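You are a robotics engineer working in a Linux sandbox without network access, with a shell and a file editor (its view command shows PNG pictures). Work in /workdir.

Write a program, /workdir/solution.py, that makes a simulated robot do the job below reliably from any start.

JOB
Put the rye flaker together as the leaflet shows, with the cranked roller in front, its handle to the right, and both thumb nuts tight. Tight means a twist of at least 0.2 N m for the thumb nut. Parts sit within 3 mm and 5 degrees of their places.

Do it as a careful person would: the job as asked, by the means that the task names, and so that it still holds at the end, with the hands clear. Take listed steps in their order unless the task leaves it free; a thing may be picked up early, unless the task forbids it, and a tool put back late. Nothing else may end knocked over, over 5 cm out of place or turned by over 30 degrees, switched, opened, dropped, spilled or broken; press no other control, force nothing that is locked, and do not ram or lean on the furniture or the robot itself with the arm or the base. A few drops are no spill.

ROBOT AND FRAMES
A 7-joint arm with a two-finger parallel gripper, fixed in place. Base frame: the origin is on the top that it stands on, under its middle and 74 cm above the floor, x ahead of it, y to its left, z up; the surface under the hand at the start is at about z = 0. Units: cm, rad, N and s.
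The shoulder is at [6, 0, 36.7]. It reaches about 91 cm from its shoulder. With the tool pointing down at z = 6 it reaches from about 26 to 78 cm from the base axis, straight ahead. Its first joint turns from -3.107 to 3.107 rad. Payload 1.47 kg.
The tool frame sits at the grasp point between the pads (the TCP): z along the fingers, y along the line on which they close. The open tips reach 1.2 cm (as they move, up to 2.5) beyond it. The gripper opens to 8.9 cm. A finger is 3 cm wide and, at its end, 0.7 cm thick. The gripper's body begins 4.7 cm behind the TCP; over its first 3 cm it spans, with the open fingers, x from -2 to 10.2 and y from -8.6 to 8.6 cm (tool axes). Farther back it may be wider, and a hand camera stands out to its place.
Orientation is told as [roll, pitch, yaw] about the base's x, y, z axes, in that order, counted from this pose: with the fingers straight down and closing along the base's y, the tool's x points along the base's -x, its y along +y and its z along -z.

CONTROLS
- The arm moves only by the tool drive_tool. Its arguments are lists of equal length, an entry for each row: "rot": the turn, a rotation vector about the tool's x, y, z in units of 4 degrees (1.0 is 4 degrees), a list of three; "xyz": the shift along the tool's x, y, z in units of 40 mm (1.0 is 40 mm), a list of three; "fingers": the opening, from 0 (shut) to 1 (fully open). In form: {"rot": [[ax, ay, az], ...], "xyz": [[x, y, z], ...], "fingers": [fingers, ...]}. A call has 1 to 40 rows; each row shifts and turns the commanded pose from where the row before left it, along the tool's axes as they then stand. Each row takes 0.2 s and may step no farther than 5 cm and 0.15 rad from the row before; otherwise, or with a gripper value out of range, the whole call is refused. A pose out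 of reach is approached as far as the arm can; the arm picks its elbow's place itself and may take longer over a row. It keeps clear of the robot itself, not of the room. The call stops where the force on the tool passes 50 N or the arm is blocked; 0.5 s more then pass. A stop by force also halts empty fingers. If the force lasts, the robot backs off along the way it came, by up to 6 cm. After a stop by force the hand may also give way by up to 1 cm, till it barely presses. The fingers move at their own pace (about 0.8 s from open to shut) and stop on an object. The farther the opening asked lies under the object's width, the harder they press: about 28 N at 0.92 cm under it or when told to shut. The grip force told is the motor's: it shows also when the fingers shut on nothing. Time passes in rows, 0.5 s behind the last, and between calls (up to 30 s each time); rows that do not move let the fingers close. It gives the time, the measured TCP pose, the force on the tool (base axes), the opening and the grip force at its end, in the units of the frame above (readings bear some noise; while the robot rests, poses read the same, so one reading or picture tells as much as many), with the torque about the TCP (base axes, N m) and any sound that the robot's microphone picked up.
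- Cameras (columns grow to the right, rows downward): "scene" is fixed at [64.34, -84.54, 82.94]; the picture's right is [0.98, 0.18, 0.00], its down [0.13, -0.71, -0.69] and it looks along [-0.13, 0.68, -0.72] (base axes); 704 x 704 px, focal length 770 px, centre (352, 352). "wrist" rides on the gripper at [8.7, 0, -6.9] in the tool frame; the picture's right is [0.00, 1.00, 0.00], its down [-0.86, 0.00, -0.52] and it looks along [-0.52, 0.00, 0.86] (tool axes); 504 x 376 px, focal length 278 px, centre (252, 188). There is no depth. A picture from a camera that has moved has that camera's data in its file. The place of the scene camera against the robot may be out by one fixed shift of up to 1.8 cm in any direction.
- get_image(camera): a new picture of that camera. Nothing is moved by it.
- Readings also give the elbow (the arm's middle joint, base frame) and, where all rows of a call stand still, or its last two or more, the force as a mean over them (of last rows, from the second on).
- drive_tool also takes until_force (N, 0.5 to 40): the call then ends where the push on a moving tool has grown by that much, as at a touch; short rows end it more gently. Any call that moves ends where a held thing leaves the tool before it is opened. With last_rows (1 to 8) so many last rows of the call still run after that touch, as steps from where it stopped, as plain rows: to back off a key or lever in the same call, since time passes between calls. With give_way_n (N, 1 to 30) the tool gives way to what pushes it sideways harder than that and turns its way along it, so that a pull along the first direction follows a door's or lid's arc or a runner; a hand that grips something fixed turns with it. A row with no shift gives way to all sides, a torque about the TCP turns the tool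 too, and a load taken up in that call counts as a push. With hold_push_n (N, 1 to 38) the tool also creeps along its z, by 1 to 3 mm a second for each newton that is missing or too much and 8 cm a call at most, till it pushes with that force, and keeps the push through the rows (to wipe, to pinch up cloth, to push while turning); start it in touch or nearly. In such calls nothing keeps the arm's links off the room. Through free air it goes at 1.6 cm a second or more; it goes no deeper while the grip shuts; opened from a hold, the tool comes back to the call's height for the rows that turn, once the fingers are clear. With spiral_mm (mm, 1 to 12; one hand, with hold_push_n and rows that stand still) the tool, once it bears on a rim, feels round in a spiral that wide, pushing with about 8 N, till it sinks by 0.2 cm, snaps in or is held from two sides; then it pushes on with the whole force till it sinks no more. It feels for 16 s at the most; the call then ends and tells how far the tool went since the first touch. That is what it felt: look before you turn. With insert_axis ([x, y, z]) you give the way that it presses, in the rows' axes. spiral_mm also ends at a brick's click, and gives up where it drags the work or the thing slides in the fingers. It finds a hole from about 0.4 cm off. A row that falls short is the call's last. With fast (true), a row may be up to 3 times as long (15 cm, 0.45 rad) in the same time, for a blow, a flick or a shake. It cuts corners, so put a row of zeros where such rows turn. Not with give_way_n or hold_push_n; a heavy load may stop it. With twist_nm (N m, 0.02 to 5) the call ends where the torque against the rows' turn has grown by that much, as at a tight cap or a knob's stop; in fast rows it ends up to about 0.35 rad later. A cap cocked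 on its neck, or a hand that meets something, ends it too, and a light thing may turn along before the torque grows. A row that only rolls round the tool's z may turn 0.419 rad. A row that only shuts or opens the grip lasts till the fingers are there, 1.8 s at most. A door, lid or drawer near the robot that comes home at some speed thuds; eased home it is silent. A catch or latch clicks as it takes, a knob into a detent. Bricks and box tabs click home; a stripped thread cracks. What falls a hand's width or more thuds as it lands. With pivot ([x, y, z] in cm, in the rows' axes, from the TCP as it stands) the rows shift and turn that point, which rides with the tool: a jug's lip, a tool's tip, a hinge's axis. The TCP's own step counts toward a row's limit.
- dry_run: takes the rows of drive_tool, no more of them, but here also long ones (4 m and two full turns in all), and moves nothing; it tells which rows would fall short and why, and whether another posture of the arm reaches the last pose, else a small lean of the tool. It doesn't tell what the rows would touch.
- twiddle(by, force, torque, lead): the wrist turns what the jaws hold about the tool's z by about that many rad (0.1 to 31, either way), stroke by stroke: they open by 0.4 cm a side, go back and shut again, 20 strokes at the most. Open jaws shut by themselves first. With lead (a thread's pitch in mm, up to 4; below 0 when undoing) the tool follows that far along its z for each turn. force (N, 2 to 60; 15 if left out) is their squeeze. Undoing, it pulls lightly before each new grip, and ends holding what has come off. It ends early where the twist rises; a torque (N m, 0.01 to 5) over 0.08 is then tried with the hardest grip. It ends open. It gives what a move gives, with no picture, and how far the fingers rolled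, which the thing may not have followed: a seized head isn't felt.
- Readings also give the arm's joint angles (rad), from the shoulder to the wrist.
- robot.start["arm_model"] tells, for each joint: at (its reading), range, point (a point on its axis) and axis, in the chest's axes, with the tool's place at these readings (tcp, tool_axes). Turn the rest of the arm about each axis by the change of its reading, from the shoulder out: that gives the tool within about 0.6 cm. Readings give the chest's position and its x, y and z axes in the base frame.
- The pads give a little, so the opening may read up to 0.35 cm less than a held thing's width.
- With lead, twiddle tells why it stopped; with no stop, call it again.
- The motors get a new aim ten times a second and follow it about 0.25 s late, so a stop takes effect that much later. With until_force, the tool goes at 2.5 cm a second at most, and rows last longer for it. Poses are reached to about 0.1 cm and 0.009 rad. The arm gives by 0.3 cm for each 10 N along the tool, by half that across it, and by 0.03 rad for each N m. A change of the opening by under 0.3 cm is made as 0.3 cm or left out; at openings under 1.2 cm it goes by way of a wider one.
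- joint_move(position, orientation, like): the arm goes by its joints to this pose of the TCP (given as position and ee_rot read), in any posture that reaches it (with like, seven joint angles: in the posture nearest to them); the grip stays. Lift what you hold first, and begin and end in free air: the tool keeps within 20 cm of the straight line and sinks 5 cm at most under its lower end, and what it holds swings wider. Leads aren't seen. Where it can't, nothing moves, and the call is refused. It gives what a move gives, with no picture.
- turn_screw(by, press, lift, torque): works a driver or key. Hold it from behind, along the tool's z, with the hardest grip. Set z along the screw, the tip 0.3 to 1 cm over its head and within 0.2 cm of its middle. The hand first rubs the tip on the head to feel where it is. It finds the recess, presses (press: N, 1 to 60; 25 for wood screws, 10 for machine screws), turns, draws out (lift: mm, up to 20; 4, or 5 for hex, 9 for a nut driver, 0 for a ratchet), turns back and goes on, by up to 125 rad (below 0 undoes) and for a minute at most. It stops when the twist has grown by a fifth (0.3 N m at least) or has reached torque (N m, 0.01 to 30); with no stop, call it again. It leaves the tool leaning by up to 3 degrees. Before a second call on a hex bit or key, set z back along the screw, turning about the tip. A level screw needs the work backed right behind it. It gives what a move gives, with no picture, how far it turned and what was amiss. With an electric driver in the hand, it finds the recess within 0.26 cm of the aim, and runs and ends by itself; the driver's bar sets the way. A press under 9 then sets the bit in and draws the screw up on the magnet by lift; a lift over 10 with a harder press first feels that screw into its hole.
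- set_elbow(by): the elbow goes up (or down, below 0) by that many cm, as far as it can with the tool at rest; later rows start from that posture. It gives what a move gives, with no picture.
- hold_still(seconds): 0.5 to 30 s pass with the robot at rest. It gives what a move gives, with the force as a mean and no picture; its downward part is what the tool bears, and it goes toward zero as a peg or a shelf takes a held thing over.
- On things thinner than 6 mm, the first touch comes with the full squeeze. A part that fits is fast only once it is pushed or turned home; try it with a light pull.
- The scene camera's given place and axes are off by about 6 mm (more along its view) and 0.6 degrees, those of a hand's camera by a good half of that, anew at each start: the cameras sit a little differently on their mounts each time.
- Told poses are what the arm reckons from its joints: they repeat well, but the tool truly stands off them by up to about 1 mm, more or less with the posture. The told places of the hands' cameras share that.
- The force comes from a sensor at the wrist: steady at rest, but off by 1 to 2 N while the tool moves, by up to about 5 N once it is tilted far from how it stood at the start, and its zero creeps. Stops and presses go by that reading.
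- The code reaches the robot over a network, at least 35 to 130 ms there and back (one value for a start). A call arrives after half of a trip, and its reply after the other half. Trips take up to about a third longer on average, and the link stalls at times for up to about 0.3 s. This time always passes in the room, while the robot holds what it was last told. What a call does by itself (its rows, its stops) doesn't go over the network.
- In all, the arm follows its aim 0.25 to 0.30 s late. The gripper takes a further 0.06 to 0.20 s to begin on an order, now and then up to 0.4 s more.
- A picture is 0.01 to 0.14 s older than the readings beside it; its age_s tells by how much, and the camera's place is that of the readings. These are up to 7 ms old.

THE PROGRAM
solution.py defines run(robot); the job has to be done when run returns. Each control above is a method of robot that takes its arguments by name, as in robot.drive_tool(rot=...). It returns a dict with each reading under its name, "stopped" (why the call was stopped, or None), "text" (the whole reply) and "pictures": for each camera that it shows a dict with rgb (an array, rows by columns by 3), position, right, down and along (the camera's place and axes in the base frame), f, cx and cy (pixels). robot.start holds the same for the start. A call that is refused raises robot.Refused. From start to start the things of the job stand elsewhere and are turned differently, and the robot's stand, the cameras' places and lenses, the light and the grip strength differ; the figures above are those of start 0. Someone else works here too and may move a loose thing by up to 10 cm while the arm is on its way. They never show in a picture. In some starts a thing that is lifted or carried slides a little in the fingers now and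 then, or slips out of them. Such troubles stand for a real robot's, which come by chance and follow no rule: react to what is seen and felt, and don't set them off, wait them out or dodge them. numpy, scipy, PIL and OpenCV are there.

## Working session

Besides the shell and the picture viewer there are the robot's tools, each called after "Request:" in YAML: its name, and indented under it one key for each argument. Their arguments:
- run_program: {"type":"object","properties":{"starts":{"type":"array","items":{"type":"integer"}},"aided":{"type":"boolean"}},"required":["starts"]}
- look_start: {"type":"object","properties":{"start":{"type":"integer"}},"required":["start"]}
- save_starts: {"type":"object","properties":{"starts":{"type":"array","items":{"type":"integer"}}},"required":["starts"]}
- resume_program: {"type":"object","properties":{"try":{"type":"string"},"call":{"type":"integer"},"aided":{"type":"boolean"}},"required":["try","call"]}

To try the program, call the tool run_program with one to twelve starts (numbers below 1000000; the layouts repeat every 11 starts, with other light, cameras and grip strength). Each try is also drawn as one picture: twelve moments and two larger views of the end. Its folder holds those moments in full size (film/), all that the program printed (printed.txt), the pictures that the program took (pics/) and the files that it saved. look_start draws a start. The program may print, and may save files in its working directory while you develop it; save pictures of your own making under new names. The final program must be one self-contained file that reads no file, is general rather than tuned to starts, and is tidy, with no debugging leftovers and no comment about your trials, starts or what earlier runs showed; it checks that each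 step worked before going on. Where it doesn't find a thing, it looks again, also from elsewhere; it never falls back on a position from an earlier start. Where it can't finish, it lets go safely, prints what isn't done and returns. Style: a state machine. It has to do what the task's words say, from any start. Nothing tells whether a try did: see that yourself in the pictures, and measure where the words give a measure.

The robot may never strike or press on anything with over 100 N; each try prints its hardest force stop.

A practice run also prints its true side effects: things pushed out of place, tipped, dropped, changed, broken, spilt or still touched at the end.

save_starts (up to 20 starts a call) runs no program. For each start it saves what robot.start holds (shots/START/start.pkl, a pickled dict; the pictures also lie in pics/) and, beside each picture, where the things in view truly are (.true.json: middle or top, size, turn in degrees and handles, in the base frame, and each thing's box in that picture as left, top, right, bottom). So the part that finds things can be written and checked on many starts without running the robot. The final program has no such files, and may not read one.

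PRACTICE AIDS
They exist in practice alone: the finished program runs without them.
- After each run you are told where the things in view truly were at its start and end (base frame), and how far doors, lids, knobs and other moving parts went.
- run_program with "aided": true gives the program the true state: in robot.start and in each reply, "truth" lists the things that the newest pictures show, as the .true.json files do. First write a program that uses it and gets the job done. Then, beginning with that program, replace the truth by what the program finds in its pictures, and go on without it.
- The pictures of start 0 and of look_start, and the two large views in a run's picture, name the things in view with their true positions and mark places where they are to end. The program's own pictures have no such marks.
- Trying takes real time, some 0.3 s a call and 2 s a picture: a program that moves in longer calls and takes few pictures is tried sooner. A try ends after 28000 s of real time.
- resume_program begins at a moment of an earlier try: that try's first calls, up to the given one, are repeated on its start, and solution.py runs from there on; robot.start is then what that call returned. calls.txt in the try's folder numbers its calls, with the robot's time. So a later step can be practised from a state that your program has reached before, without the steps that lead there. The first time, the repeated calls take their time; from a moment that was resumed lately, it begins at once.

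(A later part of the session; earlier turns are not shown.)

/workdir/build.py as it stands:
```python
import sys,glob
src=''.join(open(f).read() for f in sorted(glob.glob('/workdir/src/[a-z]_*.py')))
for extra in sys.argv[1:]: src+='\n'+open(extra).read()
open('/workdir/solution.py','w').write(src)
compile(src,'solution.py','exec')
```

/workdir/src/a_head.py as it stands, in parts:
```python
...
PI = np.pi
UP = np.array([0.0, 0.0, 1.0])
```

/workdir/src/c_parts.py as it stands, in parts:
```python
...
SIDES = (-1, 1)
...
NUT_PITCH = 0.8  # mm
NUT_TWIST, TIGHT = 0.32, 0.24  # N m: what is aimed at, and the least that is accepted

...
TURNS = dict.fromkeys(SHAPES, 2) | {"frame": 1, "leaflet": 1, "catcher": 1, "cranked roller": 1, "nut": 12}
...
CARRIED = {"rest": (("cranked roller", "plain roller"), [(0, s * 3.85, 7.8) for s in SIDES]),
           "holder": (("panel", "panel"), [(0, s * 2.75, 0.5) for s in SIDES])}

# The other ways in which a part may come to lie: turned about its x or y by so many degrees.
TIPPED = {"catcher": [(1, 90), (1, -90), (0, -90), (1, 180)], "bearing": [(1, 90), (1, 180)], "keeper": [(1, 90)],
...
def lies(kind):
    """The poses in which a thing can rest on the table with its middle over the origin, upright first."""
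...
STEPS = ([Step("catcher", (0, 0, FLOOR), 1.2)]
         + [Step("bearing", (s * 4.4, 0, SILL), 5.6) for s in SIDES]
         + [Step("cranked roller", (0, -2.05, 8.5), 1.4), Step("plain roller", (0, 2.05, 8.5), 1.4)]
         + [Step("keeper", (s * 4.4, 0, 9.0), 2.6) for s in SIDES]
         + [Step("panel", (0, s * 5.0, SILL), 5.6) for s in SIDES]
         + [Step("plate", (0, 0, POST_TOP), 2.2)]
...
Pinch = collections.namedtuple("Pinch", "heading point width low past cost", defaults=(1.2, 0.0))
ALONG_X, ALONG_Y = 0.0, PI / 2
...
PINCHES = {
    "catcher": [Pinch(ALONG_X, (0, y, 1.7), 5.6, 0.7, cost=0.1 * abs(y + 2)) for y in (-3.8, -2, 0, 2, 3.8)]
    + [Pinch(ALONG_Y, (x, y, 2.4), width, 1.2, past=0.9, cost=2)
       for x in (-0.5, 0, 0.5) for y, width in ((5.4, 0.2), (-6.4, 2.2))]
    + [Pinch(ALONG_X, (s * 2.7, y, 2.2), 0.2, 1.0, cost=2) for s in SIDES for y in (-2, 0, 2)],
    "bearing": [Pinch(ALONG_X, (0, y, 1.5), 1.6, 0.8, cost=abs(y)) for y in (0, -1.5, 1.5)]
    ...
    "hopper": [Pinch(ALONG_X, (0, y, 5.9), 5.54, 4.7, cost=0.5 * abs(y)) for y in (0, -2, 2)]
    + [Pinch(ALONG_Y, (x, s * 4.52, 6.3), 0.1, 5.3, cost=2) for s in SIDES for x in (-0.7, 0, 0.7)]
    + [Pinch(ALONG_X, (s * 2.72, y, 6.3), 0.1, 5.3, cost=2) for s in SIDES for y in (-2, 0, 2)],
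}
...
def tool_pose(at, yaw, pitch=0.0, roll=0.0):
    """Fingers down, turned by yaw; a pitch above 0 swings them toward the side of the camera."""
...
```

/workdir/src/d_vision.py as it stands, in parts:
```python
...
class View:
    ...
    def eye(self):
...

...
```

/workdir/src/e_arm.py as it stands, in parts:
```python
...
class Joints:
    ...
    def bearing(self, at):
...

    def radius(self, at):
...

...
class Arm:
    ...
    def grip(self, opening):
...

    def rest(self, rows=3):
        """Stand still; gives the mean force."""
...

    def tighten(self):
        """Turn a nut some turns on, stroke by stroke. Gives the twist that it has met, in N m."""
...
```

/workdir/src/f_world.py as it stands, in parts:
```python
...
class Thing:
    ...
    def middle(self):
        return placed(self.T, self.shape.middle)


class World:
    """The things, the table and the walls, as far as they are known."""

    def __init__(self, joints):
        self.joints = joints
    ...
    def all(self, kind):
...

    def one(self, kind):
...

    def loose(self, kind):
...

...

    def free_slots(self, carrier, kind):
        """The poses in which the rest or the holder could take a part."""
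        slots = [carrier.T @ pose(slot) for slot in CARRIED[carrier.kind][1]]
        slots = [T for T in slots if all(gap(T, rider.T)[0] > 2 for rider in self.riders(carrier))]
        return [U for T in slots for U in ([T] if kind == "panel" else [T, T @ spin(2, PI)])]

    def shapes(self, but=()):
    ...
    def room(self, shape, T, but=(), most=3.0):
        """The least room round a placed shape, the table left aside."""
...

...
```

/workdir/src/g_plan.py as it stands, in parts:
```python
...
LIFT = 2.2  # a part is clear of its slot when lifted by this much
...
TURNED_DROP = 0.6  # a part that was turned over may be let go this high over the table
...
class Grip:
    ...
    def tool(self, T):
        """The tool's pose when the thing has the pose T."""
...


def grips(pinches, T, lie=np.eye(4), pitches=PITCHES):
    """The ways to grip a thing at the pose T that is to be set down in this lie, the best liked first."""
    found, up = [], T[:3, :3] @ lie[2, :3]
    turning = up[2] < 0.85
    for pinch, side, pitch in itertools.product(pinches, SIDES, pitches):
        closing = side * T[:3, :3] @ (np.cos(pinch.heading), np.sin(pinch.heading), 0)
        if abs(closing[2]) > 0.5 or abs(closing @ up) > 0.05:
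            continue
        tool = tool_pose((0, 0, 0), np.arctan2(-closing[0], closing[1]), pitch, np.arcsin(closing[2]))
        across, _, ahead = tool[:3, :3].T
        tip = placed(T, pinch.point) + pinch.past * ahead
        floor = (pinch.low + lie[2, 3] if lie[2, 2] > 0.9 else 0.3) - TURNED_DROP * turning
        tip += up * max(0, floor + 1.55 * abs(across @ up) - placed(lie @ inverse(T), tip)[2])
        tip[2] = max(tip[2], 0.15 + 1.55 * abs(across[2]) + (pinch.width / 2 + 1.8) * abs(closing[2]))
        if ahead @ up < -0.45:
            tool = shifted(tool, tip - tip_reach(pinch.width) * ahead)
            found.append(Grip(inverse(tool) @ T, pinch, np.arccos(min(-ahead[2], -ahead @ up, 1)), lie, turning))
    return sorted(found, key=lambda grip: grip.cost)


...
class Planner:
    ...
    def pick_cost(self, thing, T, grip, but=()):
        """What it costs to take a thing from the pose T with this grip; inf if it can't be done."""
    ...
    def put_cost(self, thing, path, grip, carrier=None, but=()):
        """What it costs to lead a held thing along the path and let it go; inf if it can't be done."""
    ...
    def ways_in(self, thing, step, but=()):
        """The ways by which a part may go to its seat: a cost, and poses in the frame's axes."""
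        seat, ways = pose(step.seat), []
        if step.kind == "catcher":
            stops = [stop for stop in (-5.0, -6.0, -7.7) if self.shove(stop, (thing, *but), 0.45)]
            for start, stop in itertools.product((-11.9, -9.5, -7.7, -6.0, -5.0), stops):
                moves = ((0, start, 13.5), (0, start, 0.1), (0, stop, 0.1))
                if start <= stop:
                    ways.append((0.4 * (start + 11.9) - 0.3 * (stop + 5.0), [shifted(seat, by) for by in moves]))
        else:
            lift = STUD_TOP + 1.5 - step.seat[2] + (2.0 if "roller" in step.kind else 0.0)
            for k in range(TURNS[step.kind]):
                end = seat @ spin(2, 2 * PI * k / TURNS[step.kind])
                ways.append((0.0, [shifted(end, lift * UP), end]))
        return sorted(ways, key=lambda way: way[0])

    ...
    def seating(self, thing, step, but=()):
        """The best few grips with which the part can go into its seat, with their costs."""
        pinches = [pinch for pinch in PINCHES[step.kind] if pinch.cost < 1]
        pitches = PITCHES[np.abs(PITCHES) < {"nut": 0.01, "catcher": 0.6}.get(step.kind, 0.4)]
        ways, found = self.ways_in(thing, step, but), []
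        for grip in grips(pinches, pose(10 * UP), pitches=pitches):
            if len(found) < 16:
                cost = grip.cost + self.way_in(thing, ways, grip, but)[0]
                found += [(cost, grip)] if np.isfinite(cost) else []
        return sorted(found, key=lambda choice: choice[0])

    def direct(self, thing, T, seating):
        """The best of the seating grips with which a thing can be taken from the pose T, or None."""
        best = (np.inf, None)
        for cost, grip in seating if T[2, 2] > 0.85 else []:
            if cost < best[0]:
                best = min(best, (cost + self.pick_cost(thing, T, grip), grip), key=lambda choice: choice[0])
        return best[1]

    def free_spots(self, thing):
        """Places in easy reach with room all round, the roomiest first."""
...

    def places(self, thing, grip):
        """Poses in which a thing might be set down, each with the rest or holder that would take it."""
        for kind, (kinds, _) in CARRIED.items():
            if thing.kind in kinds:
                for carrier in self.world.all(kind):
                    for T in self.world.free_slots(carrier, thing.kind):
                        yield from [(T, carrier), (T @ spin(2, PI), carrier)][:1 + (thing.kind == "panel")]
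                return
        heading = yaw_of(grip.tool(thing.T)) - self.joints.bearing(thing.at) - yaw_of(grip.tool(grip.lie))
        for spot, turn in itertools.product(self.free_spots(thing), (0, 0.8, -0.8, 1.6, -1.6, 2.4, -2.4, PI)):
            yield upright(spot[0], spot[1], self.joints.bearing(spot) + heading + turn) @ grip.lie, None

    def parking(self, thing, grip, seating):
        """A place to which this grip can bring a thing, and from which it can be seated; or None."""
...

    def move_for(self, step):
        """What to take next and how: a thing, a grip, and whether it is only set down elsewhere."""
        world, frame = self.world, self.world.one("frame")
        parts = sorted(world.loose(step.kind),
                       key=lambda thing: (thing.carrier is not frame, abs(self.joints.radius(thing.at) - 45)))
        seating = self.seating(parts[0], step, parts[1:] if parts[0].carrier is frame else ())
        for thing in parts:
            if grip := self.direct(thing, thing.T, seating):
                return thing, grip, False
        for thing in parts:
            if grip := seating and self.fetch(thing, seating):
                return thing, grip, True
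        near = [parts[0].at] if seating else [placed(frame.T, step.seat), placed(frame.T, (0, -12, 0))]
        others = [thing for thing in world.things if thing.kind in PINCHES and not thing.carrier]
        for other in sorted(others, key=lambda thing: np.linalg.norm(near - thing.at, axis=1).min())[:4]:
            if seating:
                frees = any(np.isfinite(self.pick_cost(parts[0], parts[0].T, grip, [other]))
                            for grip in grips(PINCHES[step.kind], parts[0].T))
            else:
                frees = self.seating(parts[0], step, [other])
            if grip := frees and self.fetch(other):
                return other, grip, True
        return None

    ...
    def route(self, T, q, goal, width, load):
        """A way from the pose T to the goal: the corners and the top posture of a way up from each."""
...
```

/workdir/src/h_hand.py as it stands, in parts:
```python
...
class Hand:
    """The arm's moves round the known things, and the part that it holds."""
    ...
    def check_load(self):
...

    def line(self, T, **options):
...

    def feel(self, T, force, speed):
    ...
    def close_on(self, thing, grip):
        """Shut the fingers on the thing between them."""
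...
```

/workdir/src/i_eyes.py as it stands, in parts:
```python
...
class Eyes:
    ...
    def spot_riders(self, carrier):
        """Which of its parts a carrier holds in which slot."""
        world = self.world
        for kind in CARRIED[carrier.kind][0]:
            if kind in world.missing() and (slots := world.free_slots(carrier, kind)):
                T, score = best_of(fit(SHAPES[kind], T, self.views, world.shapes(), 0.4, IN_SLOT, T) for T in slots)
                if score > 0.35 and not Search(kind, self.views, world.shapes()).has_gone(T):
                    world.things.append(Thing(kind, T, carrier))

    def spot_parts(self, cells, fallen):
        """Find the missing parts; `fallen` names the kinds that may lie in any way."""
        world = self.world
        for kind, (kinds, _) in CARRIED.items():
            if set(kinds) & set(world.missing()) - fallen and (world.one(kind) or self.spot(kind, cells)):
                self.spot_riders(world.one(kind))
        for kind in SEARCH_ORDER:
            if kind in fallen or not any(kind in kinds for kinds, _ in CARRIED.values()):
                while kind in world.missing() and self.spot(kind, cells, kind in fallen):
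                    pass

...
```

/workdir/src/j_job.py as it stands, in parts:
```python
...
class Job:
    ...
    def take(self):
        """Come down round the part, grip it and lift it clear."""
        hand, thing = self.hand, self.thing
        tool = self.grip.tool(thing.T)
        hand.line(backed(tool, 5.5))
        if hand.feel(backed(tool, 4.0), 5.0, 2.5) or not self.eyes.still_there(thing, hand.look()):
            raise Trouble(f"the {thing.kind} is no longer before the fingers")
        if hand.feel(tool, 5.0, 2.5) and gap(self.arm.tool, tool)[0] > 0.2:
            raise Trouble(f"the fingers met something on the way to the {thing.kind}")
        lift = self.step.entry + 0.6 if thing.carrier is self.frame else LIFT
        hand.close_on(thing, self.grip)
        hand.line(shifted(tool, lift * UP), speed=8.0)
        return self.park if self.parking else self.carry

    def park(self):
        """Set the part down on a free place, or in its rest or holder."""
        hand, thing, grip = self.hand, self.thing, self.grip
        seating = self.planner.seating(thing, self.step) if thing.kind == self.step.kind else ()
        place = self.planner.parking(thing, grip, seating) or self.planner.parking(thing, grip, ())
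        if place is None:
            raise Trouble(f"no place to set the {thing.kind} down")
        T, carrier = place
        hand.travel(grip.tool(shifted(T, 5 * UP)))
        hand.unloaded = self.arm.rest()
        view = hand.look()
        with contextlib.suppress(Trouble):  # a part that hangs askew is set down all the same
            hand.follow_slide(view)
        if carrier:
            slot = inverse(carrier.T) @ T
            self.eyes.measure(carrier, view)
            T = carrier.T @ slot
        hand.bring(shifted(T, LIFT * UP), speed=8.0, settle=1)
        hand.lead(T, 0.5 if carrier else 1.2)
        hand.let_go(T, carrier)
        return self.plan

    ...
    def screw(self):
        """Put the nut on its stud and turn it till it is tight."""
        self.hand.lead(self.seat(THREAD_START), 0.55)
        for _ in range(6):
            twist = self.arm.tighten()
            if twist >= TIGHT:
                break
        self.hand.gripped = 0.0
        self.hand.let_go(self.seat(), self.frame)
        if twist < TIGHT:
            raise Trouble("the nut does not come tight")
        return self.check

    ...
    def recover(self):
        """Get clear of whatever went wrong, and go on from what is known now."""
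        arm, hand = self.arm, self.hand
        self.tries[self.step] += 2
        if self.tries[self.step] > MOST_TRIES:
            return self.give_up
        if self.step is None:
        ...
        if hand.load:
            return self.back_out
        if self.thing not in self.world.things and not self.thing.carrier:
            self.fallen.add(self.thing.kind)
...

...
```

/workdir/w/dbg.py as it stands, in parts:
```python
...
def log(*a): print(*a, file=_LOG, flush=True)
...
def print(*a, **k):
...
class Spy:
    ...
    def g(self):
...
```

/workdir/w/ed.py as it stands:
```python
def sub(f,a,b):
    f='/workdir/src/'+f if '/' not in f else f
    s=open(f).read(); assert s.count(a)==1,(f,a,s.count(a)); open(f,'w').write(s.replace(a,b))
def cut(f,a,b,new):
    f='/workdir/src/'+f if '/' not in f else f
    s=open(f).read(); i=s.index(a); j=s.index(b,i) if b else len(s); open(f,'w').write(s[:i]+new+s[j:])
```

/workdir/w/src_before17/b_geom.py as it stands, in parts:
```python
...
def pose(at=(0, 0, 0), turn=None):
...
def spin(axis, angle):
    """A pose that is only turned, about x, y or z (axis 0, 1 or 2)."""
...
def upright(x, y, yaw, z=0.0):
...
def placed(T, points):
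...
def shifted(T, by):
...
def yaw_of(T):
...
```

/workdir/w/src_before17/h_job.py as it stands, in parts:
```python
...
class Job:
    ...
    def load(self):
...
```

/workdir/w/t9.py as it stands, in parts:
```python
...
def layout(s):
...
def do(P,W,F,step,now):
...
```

```bash
cd /workdir && python3 - <<'E'
exec(open('/workdir/w/ed.py').read())
sub('f_world.py','''        return [U for T in slots for U in ([T] if kind == "panel" else [T, T @ spin(2, PI)])]
''','''        return [T @ spin(2, angle) for T in slots for angle in (0, PI)]
''')
sub('f_world.py',"def free_slots(self, carrier, kind):","def free_slots(self, carrier):")
cut('g_plan.py',"        for kind, (kinds, _) in CARRIED.items():\n            if thing.kind in kinds:","        heading = yaw_of(grip.tool(thing.T))",'''        for carrier in self.world.all(CARRIER.get(thing.kind)):
            yield from ((T, carrier) for T in self.world.free_slots(carrier))
        if thing.kind in CARRIER:
            return
''')
sub('c_parts.py','''           "holder": (("panel", "panel"), [(0, s * 2.75, 0.5) for s in SIDES])}
''','''           "holder": (("panel", "panel"), [(0, s * 2.75, 0.5) for s in SIDES])}
CARRIER = {kind: carrier for carrier, (kinds, _) in CARRIED.items() for kind in kinds}
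''')
sub('i_eyes.py',"world.free_slots(carrier, kind)","world.free_slots(carrier)")
sub('i_eyes.py',"if kind in fallen or not any(kind in kinds for kinds, _ in CARRIED.values()):","if kind in fallen or kind not in CARRIER:")
sub('j_job.py',"if self.thing not in self.world.things and not self.thing.carrier:","if self.thing not in self.world.things and self.thing.carrier in (None, self.frame):")
sub('j_job.py','''        lift = self.step.entry + 0.6 if thing.carrier is self.frame else LIFT
        hand.close_on(thing, self.grip)
        hand.line(shifted(tool, lift * UP), speed=8.0)
''','''        guided = thing.carrier is self.frame
        hand.close_on(thing, self.grip)
        if not guided:
            hand.line(shifted(tool, LIFT * UP), speed=8.0)
        elif hand.feel(shifted(tool, (self.step.entry + 0.6) * UP), 10.0, 2.5):
            return self.screw if thing.kind == "nut" else self.insert
''')
sub('j_job.py','''        for _ in range(6):
            twist = self.arm.tighten()
            if twist >= TIGHT:
                break
''','''        twist = 0.0
        for _ in range(6):
            twist = max(twist, self.arm.tighten())
            if twist > 0.8 * NUT_TWIST:
                break
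''')
sub('c_parts.py',"NUT_TWIST, TIGHT = 0.32, 0.24","NUT_TWIST, TIGHT = 0.32, 0.22")
E
cat > w/t28.py <<'E'
exec(open('/workdir/w/t9.py').read())
rng=np.random.default_rng(int(sys.argv[1]))
s=int(sys.argv[1])
for k,step in enumerate(STEPS):
    if k and STEPS[k-1].kind==step.kind: continue
    for n,lie in enumerate(lies(step.kind)):
        if n==0 and step.kind not in CARRIER: continue
        J,W,P,F=layout(s); now=tool_pose(F.at+30*UP,J.bearing(F.at)+PI)
        for st in STEPS[:k]:
            t=W.loose(st.kind)[0]; t.T=F.T@pose(st.seat); t.carrier=F; W.seated[st]=t
        parts=W.loose(step.kind); t=parts[0]
        for o in parts[1:]: W.things.remove(o)
        t.carrier=None
        for _ in range(200):
            at=t.at+rng.normal(0,6,3); T=upright(at[0],at[1],rng.uniform(0,6.3))@lie
            if W.room(t.shape,T,[t])>0.5: break
        t.T=T
        print('\n',s,step.kind,n,'r%.0f'%J.radius(t.at),end=' '); do(P,W,F,step,now)
E
(timeout 570 python3 w/t28.py 2 > w/o8.txt 2>&1 &); timeout 570 python3 w/t28.py 9; cat w/o8.txt
```

```text
 9 catcher 1 r36 (park catc p52 w2.2) NOROUTE catc p0 w5.6 y-11.9,-6.0 12s | 
 9 catcher 2 r35 bend1,3 (park catc p52 w2.2) bend4,2 catc p0 w5.6 y-11.9,-6.0 14s | 
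 9 catcher 3 r45 bend1,3 (park catc p30 w5.6) bend2,3 bend3,2 catc p0 w5.6 y-11.9,-6.0 15s | 
 9 catcher 4 r40 (park catc p45 w5.6) (park catc p45 w5.6) catc p0 w5.6 y-11.9,-6.0 25s | 
 9 bearing 1 r20 (park bear p30 w7.9) bend2,3 bear p0 w1.6 2s | 
 9 bearing 2 r25 bearing FAIL 1s | 
 9 cranked roller 0 r61 cranked roller FAIL 1s | 
 9 cranked roller 1 r77 cranked roller FAIL 1s | 
 9 plain roller 0 r63 plai p0 w3.0 1s | 
 9 keeper 1 r22 (park keep p38 w7.9) keep p0 w1.6 2s | 
 9 panel 0 r50 panel FAIL 1s | 
 9 nut 1 r61 nut FAIL 1s | 
 9 nut 2 r66 (park nut p45 w2.6) (park hopp p30 w0.1) (park hopp p0 w5.5) (park hopp p0 w5.5) nut FAIL 21s | 
 9 hopper 1 r88 hopper FAIL 0s | 
 9 hopper 2 r82 hopper FAIL 0s | 
 9 hopper 3 r87 hopper FAIL 1s | 
 2 catcher 1 r39 (park catc p52 w0.2) NOROUTE catc p0 w5.6 y-6.0,-6.0 16s | 
 2 catcher 2 r55 (park catc p52 w0.2) catc p0 w5.6 y-6.0,-6.0 19s | 
 2 catcher 3 r43 (park catc p45 w5.6) NOROUTE catc p0 w5.6 y-6.0,-6.0 21s | 
 2 catcher 4 r38 (park catc p45 w5.6) NOROUTE catcher FAIL 20s | 
 2 bearing 1 r37 (park bear p38 w7.9) bear p0 w1.6 2s | 
 2 bearing 2 r43 (park bear p38 w7.9) (park bear p38 w7.9) bear p0 w1.6 3s | 
 2 cranked roller 0 r30 (park hopp p0 w5.5) NOROUTE (park cran p38 w3.0) cran p0 w4.0 13s | 
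 2 cranked roller 1 r34 cranked roller FAIL 2s | 
 2 plain roller 0 r45 plai p0 w3.0 1s | 
 2 keeper 1 r71 (park keep p52 w7.9) keep p0 w1.6 2s | 
```

```bash
cd /workdir && sleep 20; tail -n +11 w/o8.txt; cat > w/t29.py <<'E'
exec(open('/workdir/w/t9.py').read())
J,W,P,F=layout(9)
for t in list(W.things):
    if t.kind in PINCHES and t.kind not in CARRIER: W.things.remove(t)
at=next(P.free_spots(Thing('plate',pose((45,0,0)))))
print(at,J.radius(at))
for kind in sys.argv[1:]:
  for n,lie in enumerate(lies(kind)):
    if n==0 and kind not in CARRIER: continue
    for yaw in (0,0.8,1.6,2.4,3.2,4.7):
        t=W.one(kind) or Thing(kind,np.eye(4)); t.carrier=None
        if t not in W.things: W.things.append(t)
        t.T=upright(at[0],at[1],J.bearing(at)+yaw)@lie
        gs=grips(PINCHES[kind],t.T); ok=[g for g in gs if np.isfinite(P.pick_cost(t,t.T,g))]
        pk=[g for g in ok if P.parking(t,g,())]
        print(kind,n,yaw,len(gs),len(ok),len(pk),[('w%.1f p%d'%(g.width,np.degrees(np.arccos(min(1,-g.tool(t.T)[2,2]))))) for g in ok])
    if kind not in CARRIER: W.things.remove(t)
  W.things=[o for o in W.things if o is not t]
E
python3 w/t29.py "cranked roller" panel nut hopper
```

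```text
 2 keeper 1 r71 (park keep p52 w7.9) keep p0 w1.6 2s | 
 2 panel 0 r68 (park pane p45 w7.9) pane p0 w0.4 2s | 
 2 nut 1 r21 nut FAIL 1s | 
 2 nut 2 r28 nut FAIL 1s | 
 2 hopper 1 r40 hopper FAIL 2s | 
 2 hopper 2 r43 (park hopp p30 w5.5) hopp p0 w5.5 6s | 
 2 hopper 3 r32 bend1,3 (park hopp p60 w5.5) bend2,3 bend3,2 (park hopp p30 w5.5) hopp p0 w5.5 5s | [37.01 26.    0.  ] 40.45985664828782
cranked roller 0 0 10 5 5 ['w3.0 p38', 'w3.0 p45', 'w3.0 p29', 'w3.0 p19', 'w3.0 p19']
cranked roller 0 0.8 10 6 6 ['w3.0 p38', 'w3.0 p38', 'w3.0 p29', 'w3.0 p29', 'w3.0 p19', 'w3.0 p19']
cranked roller 0 1.6 10 4 4 ['w3.0 p29', 'w3.0 p29', 'w3.0 p19', 'w3.0 p19']
cranked roller 0 2.4 10 6 6 ['w3.0 p38', 'w3.0 p38', 'w3.0 p30', 'w3.0 p29', 'w3.0 p20', 'w3.0 p19']
cranked roller 0 3.2 10 4 4 ['w3.0 p30', 'w3.0 p30', 'w3.0 p20', 'w3.0 p20']
cranked roller 0 4.7 10 9 9 ['w3.0 p38', 'w3.0 p38', 'w3.0 p45', 'w3.0 p45', 'w3.0 p29', 'w3.0 p29', 'w3.0 p52', 'w3.0 p19', 'w3.0 p19']
cranked roller 1 0 10 4 4 ['w3.0 p29', 'w3.0 p29', 'w3.0 p19', 'w3.0 p19']
cranked roller 1 0.8 10 7 7 ['w3.0 p38', 'w3.0 p38', 'w3.0 p45', 'w3.0 p29', 'w3.0 p29', 'w3.0 p19', 'w3.0 p19']
cranked roller 1 1.6 10 10 10 ['w3.0 p38', 'w3.0 p38', 'w3.0 p45', 'w3.0 p45', 'w3.0 p29', 'w3.0 p29', 'w3.0 p52', 'w3.0 p19', 'w3.0 p19', 'w3.0 p59']
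cranked roller 1 2.4 10 9 9 ['w3.0 p38', 'w3.0 p38', 'w3.0 p45', 'w3.0 p45', 'w3.0 p30', 'w3.0 p29', 'w3.0 p20', 'w3.0 p19', 'w3.0 p60']
cranked roller 1 3.2 10 10 10 ['w3.0 p38', 'w3.0 p38', 'w3.0 p45', 'w3.0 p45', 'w3.0 p30', 'w3.0 p30', 'w3.0 p52', 'w3.0 p20', 'w3.0 p20', 'w3.0 p59']
cranked roller 1 4.7 10 4 4 ['w3.0 p29', 'w3.0 p29', 'w3.0 p19', 'w3.0 p19']
panel 0 0 8 5 1 ['w7.9 p45', 'w7.9 p38', 'w7.9 p52', 'w7.9 p29', 'w7.9 p29']
panel 0 0.8 8 6 1 ['w7.9 p45', 'w7.9 p38', 'w7.9 p38', 'w7.9 p52', 'w7.9 p29', 'w7.9 p29']
panel 0 1.6 8 2 0 ['w7.9 p29', 'w7.9 p29']
panel 0 2.4 8 6 1 ['w7.9 p45', 'w7.9 p52', 'w7.9 p38', 'w7.9 p38', 'w7.9 p30', 'w7.9 p29']
panel 0 3.2 8 4 0 ['w7.9 p38', 'w7.9 p38', 'w7.9 p30', 'w7.9 p30']
panel 0 4.7 8 6 1 ['w7.9 p45', 'w7.9 p38', 'w7.9 p38', 'w7.9 p29', 'w7.9 p29', 'w7.9 p59']
nut 1 0 16 2 1 ['w2.6 p30', 'w2.6 p29']
nut 1 0.8 16 7 5 ['w2.6 p45', 'w2.6 p45', 'w2.6 p38', 'w2.6 p38', 'w2.6 p52', 'w2.6 p29', 'w2.6 p30']
nut 1 1.6 16 4 2 ['w2.6 p38', 'w2.6 p38', 'w2.6 p29', 'w2.6 p29']
nut 1 2.4 16 2 1 ['w2.6 p29', 'w2.6 p29']
nut 1 3.2 24 8 6 ['w2.6 p45', 'w2.6 p45', 'w2.6 p38', 'w2.6 p38', 'w2.6 p52', 'w2.6 p30', 'w2.6 p59', 'w2.6 p30']
nut 1 4.7 16 5 3 ['w2.6 p45', 'w2.6 p52', 'w2.6 p38', 'w2.6 p29', 'w2.6 p29']
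nut 2 0 0 0 0 []
nut 2 0.8 0 0 0 []
nut 2 1.6 0 0 0 []
nut 2 2.4 0 0 0 []
nut 2 3.2 0 0 0 []
nut 2 4.7 0 0 0 []
hopper 1 0 60 0 0 []
hopper 1 0.8 60 0 0 []
hopper 1 1.6 60 0 0 []
hopper 1 2.4 60 0 0 []
hopper 1 3.2 60 0 0 []
hopper 1 4.7 60 0 0 []
hopper 2 0 108 29 29 ['w5.5 p29', 'w5.5 p29', 'w5.5 p38', 'w5.5 p38', 'w5.5 p19', 'w5.5 p19', 'w5.5 p44', 'w5.5 p51', 'w5.5 p29', 'w5.5 p29', 'w5.5 p29', 'w5.5 p10', 'w5.5 p10', 'w5.5 p38', 'w5.5 p38', 'w5.5 p38', 'w5.5 p19', 'w5.5 p19', 'w5.5 p19', 'w5.5 p19', 'w5.5 p44', 'w5.5 p45', 'w5.5 p44', 'w5.5 p51', 'w5.5 p10', 'w5.5 p10', 'w5.5 p10', 'w5.5 p10', 'w5.5 p59']
hopper 2 0.8 108 32 32 ['w5.5 p29', 'w5.5 p29', 'w5.5 p38', 'w5.5 p38', 'w5.5 p19', 'w5.5 p19', 'w5.5 p45', 'w5.5 p45', 'w5.5 p52', 'w5.5 p29', 'w5.5 p29', 'w5.5 p29', 'w5.5 p29', 'w5.5 p10', 'w5.5 p10', 'w5.5 p38', 'w5.5 p38', 'w5.5 p38', 'w5.5 p38', 'w5.5 p19', 'w5.5 p19', 'w5.5 p19', 'w5.5 p19', 'w5.5 p45', 'w5.5 p45', 'w5.5 p45', 'w5.5 p45', 'w5.5 p52', 'w5.5 p10', 'w5.5 p10', 'w5.5 p10', 'w5.5 p10']
hopper 2 1.6 108 18 18 ['w5.5 p29', 'w5.5 p29', 'w5.5 p19', 'w5.5 p19', 'w5.5 p29', 'w5.5 p29', 'w5.5 p29', 'w5.5 p29', 'w5.5 p10', 'w5.5 p10', 'w5.5 p19', 'w5.5 p19', 'w5.5 p19', 'w5.5 p19', 'w5.5 p10', 'w5.5 p10', 'w5.5 p10', 'w5.5 p10']
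hopper 2 2.4 108 32 32 ['w5.5 p29', 'w5.5 p30', 'w5.5 p38', 'w5.5 p38', 'w5.5 p20', 'w5.5 p19', 'w5.5 p45', 'w5.5 p45', 'w5.5 p52', 'w5.5 p29', 'w5.5 p29', 'w5.5 p30', 'w5.5 p30', 'w5.5 p10', 'w5.5 p10', 'w5.5 p38', 'w5.5 p38', 'w5.5 p38', 'w5.5 p38', 'w5.5 p20', 'w5.5 p19', 'w5.5 p20', 'w5.5 p19', 'w5.5 p45', 'w5.5 p45', 'w5.5 p45', 'w5.5 p45', 'w5.5 p52', 'w5.5 p10', 'w5.5 p10', 'w5.5 p10', 'w5.5 p10']
hopper 2 3.2 108 22 22 ['w5.5 p30', 'w5.5 p30', 'w5.5 p38', 'w5.5 p38', 'w5.5 p20', 'w5.5 p20', 'w5.5 p30', 'w5.5 p30', 'w5.5 p30', 'w5.5 p30', 'w5.5 p10', 'w5.5 p10', 'w5.5 p38', 'w5.5 p38', 'w5.5 p20', 'w5.5 p20', 'w5.5 p20', 'w5.5 p20', 'w5.5 p10', 'w5.5 p10', 'w5.5 p10', 'w5.5 p10']
hopper 2 4.7 108 31 31 ['w5.5 p29', 'w5.5 p29', 'w5.5 p38', 'w5.5 p38', 'w5.5 p19', 'w5.5 p19', 'w5.5 p44', 'w5.5 p45', 'w5.5 p29', 'w5.5 p29', 'w5.5 p29', 'w5.5 p29', 'w5.5 p10', 'w5.5 p38', 'w5.5 p38', 'w5.5 p38', 'w5.5 p38', 'w5.5 p59', 'w5.5 p19', 'w5.5 p19', 'w5.5 p19', 'w5.5 p19', 'w5.5 p44', 'w5.5 p45', 'w5.5 p44', 'w5.5 p45', 'w5.5 p10', 'w5.5 p10', 'w5.5 p10', 'w5.5 p59', 'w5.5 p59']
hopper 3 0 0 0 0 []
hopper 3 0.8 0 0 0 []
hopper 3 1.6 0 0 0 []
hopper 3 2.4 0 0 0 []
hopper 3 3.2 0 0 0 []
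hopper 3 4.7 0 0 0 []
```

```bash
cd /workdir && python3 - <<'E'
exec(open('/workdir/w/ed.py').read())
cut('g_plan.py',"    def places(","    def move_for(",'''    def places(self, thing, T, grip):
        """Poses in which a thing taken from T might be set down, each with the rest or holder that would take it."""
        if thing.kind in CARRIER and grip.lie[2, 2] > 0.9:
            for carrier in self.world.all(CARRIER[thing.kind]):
                yield from ((slot, carrier) for slot in self.world.free_slots(carrier))
            return
        heading = yaw_of(grip.tool(T)) - self.joints.bearing(T[:3, 3]) - yaw_of(grip.tool(grip.lie))
        for spot, turn in itertools.product(self.free_spots(thing), (0, 0.8, -0.8, 1.6, -1.6, 2.4, -2.4, PI)):
            yield upright(spot[0], spot[1], self.joints.bearing(spot) + heading + turn) @ grip.lie, None

    def parking(self, thing, T, grip, seating):
        """A place to which this grip can bring a thing from T, and from which it can go on to its seat; or None."""
        for place, carrier in self.places(thing, T, grip):
            path = [shifted(place, 5 * UP), shifted(place, grip.drop * UP * (carrier is None))]
            if np.isfinite(self.put_cost(thing, path, grip, carrier)):
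                if not seating or self.direct(thing, place, seating[:6]):
                    return place, carrier
                if place[2, 2] < 0.9 and self.fetch(thing, place, seating, as_it_lies=False):
                    return place, carrier
        return None

    def fetch(self, thing, T, seating=(), as_it_lies=True):
        """The best grip that takes a thing from T to a better place, or turns it more upright; or None."""
        tipped = [lie @ spin(2, k * PI) for lie in lies(thing.kind) for k in range(min(2, TURNS[thing.kind]))]
        ways = [lie for lie in tipped if T[2, 2] + 0.5 < lie[2, 2] < 0.9]
        if as_it_lies and T[2, 2] < 0.85:
            ways.append(max(tipped, key=lambda lie: lie[2, :3] @ T[2, :3]))
        for lie in [np.eye(4)] + ways:
            choices = [(grip.cost + self.pick_cost(thing, T, grip), grip) for grip in grips(PINCHES[thing.kind], T, lie)]
            for cost, grip in sorted(choices, key=lambda choice: choice[0])[:8]:
                if np.isfinite(cost) and self.parking(thing, T, grip, seating):
                    return grip
        return None

''')
sub('g_plan.py',"self.fetch(thing, seating):","self.fetch(thing, thing.T, seating):")
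sub('g_plan.py',"self.fetch(other):","self.fetch(other, other.T):")
sub('j_job.py',"self.planner.parking(thing, grip, seating) or self.planner.parking(thing, grip, ())","self.planner.parking(thing, thing.T, grip, seating) or self.planner.parking(thing, thing.T, grip, ())")
sub('g_plan.py',"floor = (pinch.low + lie[2, 3] if lie[2, 2] > 0.9 else 0.3) - TURNED_DROP * turning","floor = (pinch.low + lie[2, 3] if lie[2, 2] > 0.9 else 0.15) - TURNED_DROP * turning")
sub('f_world.py','''        return placed(self.T, self.shape.middle)
''','''        return placed(self.T, self.shape.middle)

    @property
    def roll(self):
        """How it stands in its seat: a roller goes in with its crank as it is."""
        return spin(0, np.arctan2(self.T[2, 1], self.T[2, 2]) * (CARRIER.get(self.kind) == "rest"))
''')
sub('g_plan.py',"end = seat @ spin(2, 2 * PI * k / TURNS[step.kind])","end = seat @ spin(2, 2 * PI * k / TURNS[step.kind]) @ thing.roll")
sub('g_plan.py',"grips(pinches, pose(10 * UP), pitches=pitches)","grips(pinches, pose(10 * UP) @ thing.roll, thing.roll, pitches)")
sub('g_plan.py',"for cost, grip in seating if T[2, 2] > 0.85 else []:","for cost, grip in seating if T[2, :3] @ thing.roll[2, :3] > 0.85 else []:")
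sub('c_parts.py','''    + [Pinch(ALONG_Y, (x, s * 4.52, 6.3), 0.1, 5.3, cost=2) for s in SIDES for x in (-0.7, 0, 0.7)]
''','''    + [Pinch(ALONG_Y, (0, s * 4.52, 6.3), 0.1, 5.3, cost=2) for s in SIDES]
    + [Pinch(ALONG_Y, (x, s * 4.52, 6.5), 0.1, 5.3, past=0.0, cost=3) for s in SIDES for x in (-1.2, -0.7, 0.7, 1.2)]
''')
sub('/workdir/w/t9.py',"P.parking(t,g,","P.parking(t,t.T,g,")
sub('/workdir/w/t29.py',"P.parking(t,g,","P.parking(t,t.T,g,")
E
python3 w/t29.py hopper | grep "hopper 1" | cut -c1-150; (timeout 550 python3 w/t28.py 2 > w/o8.txt 2>&1 &); timeout 550 python3 w/t28.py 9; cat w/o8.txt
```

```text
hopper 1 0 100 8 8 ['w0.1 p29', 'w0.1 p29', 'w0.1 p29', 'w0.1 p29', 'w0.1 p29', 'w0.1 p29', 'w0.1 p29', 'w0.1 p29']
hopper 1 0.8 100 14 14 ['w0.1 p38', 'w0.1 p38', 'w0.1 p38', 'w0.1 p38', 'w0.1 p45', 'w0.1 p45', 'w0.1 p29', 'w0.1 p29', 'w0.1 p29', 'w0.1 p29', 'w0.1 
hopper 1 1.6 100 8 8 ['w0.1 p29', 'w0.1 p29', 'w0.1 p29', 'w0.1 p29', 'w0.1 p29', 'w0.1 p29', 'w0.1 p29', 'w0.1 p29']
hopper 1 2.4 100 8 8 ['w0.1 p37', 'w0.1 p37', 'w0.1 p37', 'w0.1 p37', 'w0.1 p29', 'w0.1 p29', 'w0.1 p29', 'w0.1 p29']
hopper 1 3.2 100 25 25 ['w0.1 p38', 'w0.1 p38', 'w0.1 p38', 'w0.1 p38', 'w0.1 p38', 'w0.1 p38', 'w0.1 p38', 'w0.1 p38', 'w0.1 p45', 'w0.1 p45', 'w0.1 
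hopper 1 4.7 100 22 22 ['w0.1 p38', 'w0.1 p38', 'w0.1 p38', 'w0.1 p38', 'w0.1 p38', 'w0.1 p38', 'w0.1 p45', 'w0.1 p45', 'w0.1 p45', 'w0.1 p29', 'w0.1 

 9 catcher 1 r36 (park catc p52 w2.2) NOROUTE catc p0 w5.6 y-11.9,-6.0 13s | 
 9 catcher 2 r35 bend1,3 (park catc p52 w2.2) bend4,2 catc p0 w5.6 y-11.9,-6.0 13s | 
 9 catcher 3 r45 bend1,3 (park catc p30 w5.6) bend2,3 bend3,2 catc p0 w5.6 y-11.9,-6.0 9s | 
 9 catcher 4 r40 (park catc p45 w5.6) (park catc p45 w5.6) catc p0 w5.6 y-11.9,-6.0 21s | 
 9 bearing 1 r20 (park bear p30 w7.9) bend2,3 bear p0 w1.6 2s | 
 9 bearing 2 r25 (park bear p0 w1.6) (park bear p38 w7.9) (park bear p38 w7.9) bear p0 w1.6 7s | 
 9 cranked roller 0 r61 cran p0 w3.0 1s | 
 9 cranked roller 1 r77 cranked roller FAIL 0s | 
 9 plain roller 0 r63 plai p0 w3.0 1s | 
 9 keeper 1 r22 (park keep p38 w7.9) keep p0 w1.6 2s | 
 9 panel 0 r50 (park pane p0 w7.9) (park pane p45 w7.9) pane p0 w0.4 4s | 
 9 nut 1 r61 (park nut p0 w2.6) (park nut p30 w2.6) nut p0 w2.6 5s | 
 9 nut 2 r66 (park nut p45 w2.6) (park nut p45 w2.6) nut p0 w2.6 6s | 
 9 hopper 1 r88 hopper FAIL 0s | 
 9 hopper 2 r82 hopper FAIL 2s | 
 9 hopper 3 r87 hopper FAIL 2s | 
 2 catcher 1 r39 (park catc p52 w0.2) NOROUTE catc p0 w5.6 y-6.0,-6.0 20s | 
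 2 catcher 2 r55 (park catc p52 w0.2) catc p0 w5.6 y-6.0,-6.0 14s | 
 2 catcher 3 r43 (park catc p45 w5.6) NOROUTE catc p0 w5.6 y-6.0,-6.0 16s | 
 2 catcher 4 r38 (park catc p45 w5.6) (park catc p45 w5.6) NOROUTE catc p0 w5.6 y-6.0,-6.0 44s | 
 2 bearing 1 r37 (park bear p38 w7.9) bear p0 w1.6 2s | 
```

```bash
cd /workdir && sleep 45; tail -n +7 w/o8.txt; cat > w/drop.py <<'E'


# fault injection: open the fingers once for each chosen part, just after it has been lifted
_dropped = set()
_travel = Hand.travel
def travel(self, goal, detour=True):
    if self.load and self.load[0].kind in DROP and self.load[0].kind not in _dropped:
        arm = self.arm; _dropped.add(self.load[0].kind); keep = arm.opening
        up = self.planner.route(arm.aim, arm.q, goal, arm.width, self.load)
        for T in (up[0] if up else []): self.line(T)
        log('!! drop', self.load[0].kind, arm.aim[:3, 3])
        arm.grip(arm.width + 0.5); arm.rest(2); arm.grip(keep); arm.rest(2); self.check_load()
    return _travel(self, goal, detour)
Hand.travel = travel
E
echo 'DROP = set(PINCHES)' > w/dropall.py; python3 build.py w/dbg.py w/dropall.py w/drop.py
```

```text
 2 bearing 2 r43 (park bear p38 w7.9) (park bear p38 w7.9) bear p0 w1.6 4s | 
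 2 cranked roller 0 r30 (park hopp p0 w5.5) cran p0 w3.0 10s | 
 2 cranked roller 1 r34 cran p0 w3.0 1s | 
 2 plain roller 0 r45 plai p0 w3.0 1s | 
 2 keeper 1 r71 (park keep p52 w7.9) keep p0 w1.6 2s | 
 2 panel 0 r68 (park pane p45 w7.9) pane p0 w0.4 3s | 
 2 nut 1 r21 (park nut p10 w2.6) bend2,3 (park nut p45 w2.6) bend3,2 nut p0 w2.6 7s | 
 2 nut 2 r28 (park nut p0 w2.6) bend2,3 (park nut p45 w2.6) (park nut p38 w2.6) nut p0 w2.6 13s | 
 2 hopper 1 r40 bend1,3 (park hopp p38 w0.1) hopp p0 w5.5 3s | 
 2 hopper 2 r43 (park hopp p30 w5.5) hopp p0 w5.5 5s | 
```

Request:
run_program:
  starts: [2,9,3,4]
  aided: true

```text
start 2: the program ran to its end; ended at 597 s after 359 calls; force stops 0; side effects: none; picture: runs/018_start2/film.png
truly, at the start (base frame, cm): flaker frame middle [57.7, -0.8, 6.9], turned 152.0 degrees; enamel catcher middle [45.9, 11.7, 1.7], turned 145.0 degrees; bronze bearing middle [34.3, 25.3, 1.5], turned 140.0 degrees; black keeper middle [57.1, 34.6, 1.3], turned -134.0 degrees; green panel middle [68.3, 13.8, 3.3], turned -133.0 degrees; bronze bearing middle [48.1, 26.9, 1.5], turned -97.0 degrees; black keeper middle [56.7, 47.6, 1.3], turned 97.0 degrees; green panel middle [72.4, 10.1, 3.3], turned -133.0 degrees; cranked roller middle [37.9, -17.0, 5.4], turned -116.0 degrees; plain roller middle [46.1, -17.7, 7.8], turned -116.0 degrees; top plate middle [23.5, -1.3, 1.1], turned -20.0 degrees; copper hopper middle [24.2, -29.1, 3.6], turned -66.0 degrees; thumb nut middle [31.8, 7.7, 0.8], turned -101.0 degrees; thumb nut middle [38.2, -3.6, 0.8], turned -164.0 degrees; roller rest middle [42.6, -16.0, 4.0], turned -116.0 degrees; panel holder middle [70.4, 11.9, 1.1], turned -133.0 degrees
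truly, at the end (base frame, cm): flaker frame middle [57.7, -0.8, 6.9], turned 152.0 degrees; enamel catcher middle [57.1, -1.8, 3.1], turned 152.0 degrees; bronze bearing middle [60.5, -4.8, 7.5], turned 152.0 degrees; black keeper middle [57.1, 34.6, 1.3], turned -134.0 degrees; green panel middle [68.3, 13.8, 3.3], turned -133.0 degrees; bronze bearing middle [52.8, -0.7, 7.5], turned -28.0 degrees; black keeper middle [56.7, 47.6, 1.3], turned 97.0 degrees; green panel middle [72.4, 10.1, 3.3], turned -133.0 degrees; cranked roller middle [37.8, -17.0, 5.4], turned -116.0 degrees; plain roller middle [45.9, -17.6, 7.8], turned -116.0 degrees; top plate middle [23.5, -1.3, 1.1], turned -20.0 degrees; copper hopper middle [24.2, -29.1, 3.6], turned -66.0 degrees; thumb nut middle [31.8, 7.7, 0.8], turned -101.0 degrees; thumb nut middle [38.2, -3.6, 0.8], turned -164.0 degrees
trouble: the catcher has left the fingers
trouble: the bearing has left the fingers
trouble: the cranked roller has left the fingers
not found: cranked roller
not done: cranked roller, plain roller, keeper, keeper, panel, panel, plate, nut, nut, hopper

start 9: the program ran to its end; ended at 151 s after 77 calls; force stops 0; side effects: none; picture: runs/018_start9/film.png
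truly, at the start (base frame, cm): flaker frame middle [37.6, -21.7, 6.9], turned -51.0 degrees; enamel catcher middle [38.2, 18.5, 1.7], turned -133.0 degrees; bronze bearing middle [29.1, -7.9, 1.5], turned 27.0 degrees; black keeper middle [22.3, 10.6, 1.3], turned 50.0 degrees; green panel middle [48.0, 4.9, 3.3], turned -22.0 degrees; bronze bearing middle [51.6, 22.8, 1.5], turned 13.0 degrees; black keeper middle [41.9, -4.5, 1.3], turned -155.0 degrees; green panel middle [50.1, 10.0, 3.3], turned -22.0 degrees; cranked roller middle [73.1, -21.3, 5.4], turned -57.0 degrees; plain roller middle [77.9, -14.6, 7.8], turned -57.0 degrees; top plate middle [56.5, -43.1, 1.1], turned 132.0 degrees; copper hopper middle [73.1, -47.3, 3.6], turned -15.0 degrees; thumb nut middle [61.7, -33.6, 0.8], turned 161.0 degrees; thumb nut middle [50.0, -26.7, 0.8], turned -28.0 degrees; panel holder middle [49.0, 7.5, 1.1], turned -22.0 degrees
truly, at the end (base frame, cm): flaker frame middle [37.6, -21.7, 6.9], turned -51.0 degrees; enamel catcher middle [35.4, 17.1, 2.8], turned -112.0 degrees; bronze bearing middle [29.1, -7.9, 1.5], turned 27.0 degrees; black keeper middle [22.3, 10.6, 1.3], turned 50.0 degrees; green panel middle [48.0, 4.9, 3.3], turned -22.0 degrees; bronze bearing middle [51.6, 22.8, 1.5], turned 13.0 degrees; black keeper middle [41.9, -4.5, 1.3], turned -155.0 degrees; green panel middle [50.1, 10.0, 3.3], turned -22.0 degrees; cranked roller middle [73.1, -21.3, 5.4], turned -57.0 degrees; plain roller middle [77.9, -14.6, 7.8], turned -57.0 degrees; top plate middle [56.5, -43.1, 1.1], turned 132.0 degrees; copper hopper middle [73.1, -47.3, 3.6], turned -15.0 degrees; thumb nut middle [61.7, -33.6, 0.8], turned 161.0 degrees; thumb nut middle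 [50.0, -26.7, 0.8], turned -28.0 degrees; panel holder middle [49.0, 7.5, 1.1], turned -22.0 degrees; cereal bowl middle [38.5, 47.0, 3.4], turned -45.0 degrees
trouble: the catcher has left the fingers
no way to bring the catcher to its seat
not done: catcher, bearing, bearing, cranked roller, plain roller, keeper, keeper, panel, panel, plate, nut, nut, hopper

start 3: the program ran to its end; ended at 599 s after 351 calls; force stops 0; side effects: none; picture: runs/018_start3/film.png
truly, at the start (base frame, cm): flaker frame middle [37.1, 32.2, 6.9], turned -106.0 degrees; enamel catcher middle [47.4, 64.5, 1.7], turned -14.0 degrees; bronze bearing middle [43.2, 17.4, 1.5], turned 72.0 degrees; black keeper middle [37.5, 71.9, 1.3], turned -21.0 degrees; green panel middle [24.4, 47.8, 3.3], turned -95.0 degrees; bronze bearing middle [18.6, 34.4, 1.5], turned 12.0 degrees; black keeper middle [18.8, 63.3, 1.3], turned 142.0 degrees; green panel middle [29.9, 47.2, 3.3], turned -95.0 degrees; cranked roller middle [37.9, 1.9, 5.4], turned -96.0 degrees; plain roller middle [45.8, 4.0, 7.8], turned -96.0 degrees; top plate middle [23.5, 4.8, 1.1], turned -16.0 degrees; copper hopper middle [25.0, -10.9, 3.6], turned -97.0 degrees; thumb nut middle [9.3, 31.0, 0.8], turned 142.0 degrees; thumb nut middle [28.2, 19.5, 0.8], turned 123.0 degrees; panel holder middle [27.2, 47.5, 1.1], turned -95.0 degrees; leaflet middle [60.9, 30.0, 13.3], turned -90.0 degrees
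truly, at the end (base frame, cm): flaker frame middle [37.1, 32.2, 6.9], turned -106.0 degrees; enamel catcher middle [38.3, 31.8, 3.1], turned -106.0 degrees; bronze bearing middle [40.6, 35.8, 7.5], turned -106.0 degrees; black keeper middle [37.5, 71.9, 1.3], turned -21.0 degrees; green panel middle [24.4, 47.8, 3.3], turned -95.0 degrees; bronze bearing middle [38.0, 27.3, 7.5], turned 74.0 degrees; black keeper middle [18.8, 63.3, 1.3], turned 142.0 degrees; green panel middle [29.9, 47.2, 3.3], turned -95.0 degrees; cranked roller middle [37.7, 2.0, 5.4], turned -98.0 degrees; plain roller middle [45.6, 3.9, 7.8], turned -98.0 degrees; top plate middle [23.5, 4.8, 1.1], turned -16.0 degrees; copper hopper middle [25.0, -10.9, 3.6], turned -97.0 degrees; thumb nut middle [9.3, 31.0, 0.8], turned 142.0 degrees; thumb nut middle [28.2, 19.5, 0.8], turned 123.0 degrees
trouble: the catcher has left the fingers
trouble: the bearing is no longer before the fingers
trouble: the bearing has left the fingers
trouble: the cranked roller has left the fingers
not found: cranked roller
not done: cranked roller, plain roller, keeper, keeper, panel, panel, plate, nut, nut, hopper

start 4: the program ran to its end; ended at 644 s after 398 calls; force stops 0; side effects: none; picture: runs/018_start4/film.png
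truly, at the start (base frame, cm): flaker frame middle [55.2, 2.5, 6.9], turned 49.0 degrees; enamel catcher middle [80.1, 26.3, 1.7], turned -92.0 degrees; bronze bearing middle [47.7, 30.2, 1.5], turned -154.0 degrees; black keeper middle [41.8, 25.4, 1.3], turned -161.0 degrees; green panel middle [68.9, 12.7, 3.3], turned -153.0 degrees; bronze bearing middle [58.4, 24.3, 1.5], turned 76.0 degrees; black keeper middle [73.6, 39.8, 1.3], turned -129.0 degrees; green panel middle [71.4, 7.8, 3.3], turned -153.0 degrees; cranked roller middle [39.2, -15.2, 5.4], turned -135.0 degrees; plain roller middle [46.7, -18.5, 7.8], turned -135.0 degrees; top plate middle [25.4, 10.9, 1.1], turned 124.0 degrees; copper hopper middle [20.7, -17.5, 3.6], turned -134.0 degrees; thumb nut middle [43.4, 12.1, 0.8], turned -109.0 degrees; thumb nut middle [40.4, 8.1, 0.8], turned 162.0 degrees; panel holder middle [70.1, 10.2, 1.1], turned -153.0 degrees
truly, at the end (base frame, cm): flaker frame middle [55.2, 2.5, 6.9], turned 49.0 degrees; enamel catcher middle [54.3, 3.3, 3.1], turned 49.0 degrees; bronze bearing middle [56.5, 7.3, 7.5], turned -132.0 degrees; black keeper middle [41.8, 25.4, 1.3], turned -161.0 degrees; green panel middle [68.9, 12.7, 3.3], turned -153.0 degrees; bronze bearing middle [50.6, 0.7, 7.5], turned 49.0 degrees; black keeper middle [73.6, 39.8, 1.3], turned -129.0 degrees; green panel middle [71.4, 7.8, 3.3], turned -153.0 degrees; cranked roller middle [39.1, -15.2, 5.4], turned -135.0 degrees; plain roller middle [46.6, -18.5, 7.8], turned -136.0 degrees; top plate middle [25.4, 10.9, 1.1], turned 124.0 degrees; copper hopper middle [20.7, -17.5, 3.6], turned -134.0 degrees; thumb nut middle [43.4, 12.1, 0.8], turned -109.0 degrees; thumb nut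 middle [40.4, 8.1, 0.8], turned 162.0 degrees
trouble: the catcher has left the fingers
trouble: the bearing has left the fingers
trouble: the cranked roller has left the fingers
not found: cranked roller
not done: cranked roller, plain roller, keeper, keeper, panel, panel, plate, nut, nut, hopper
```

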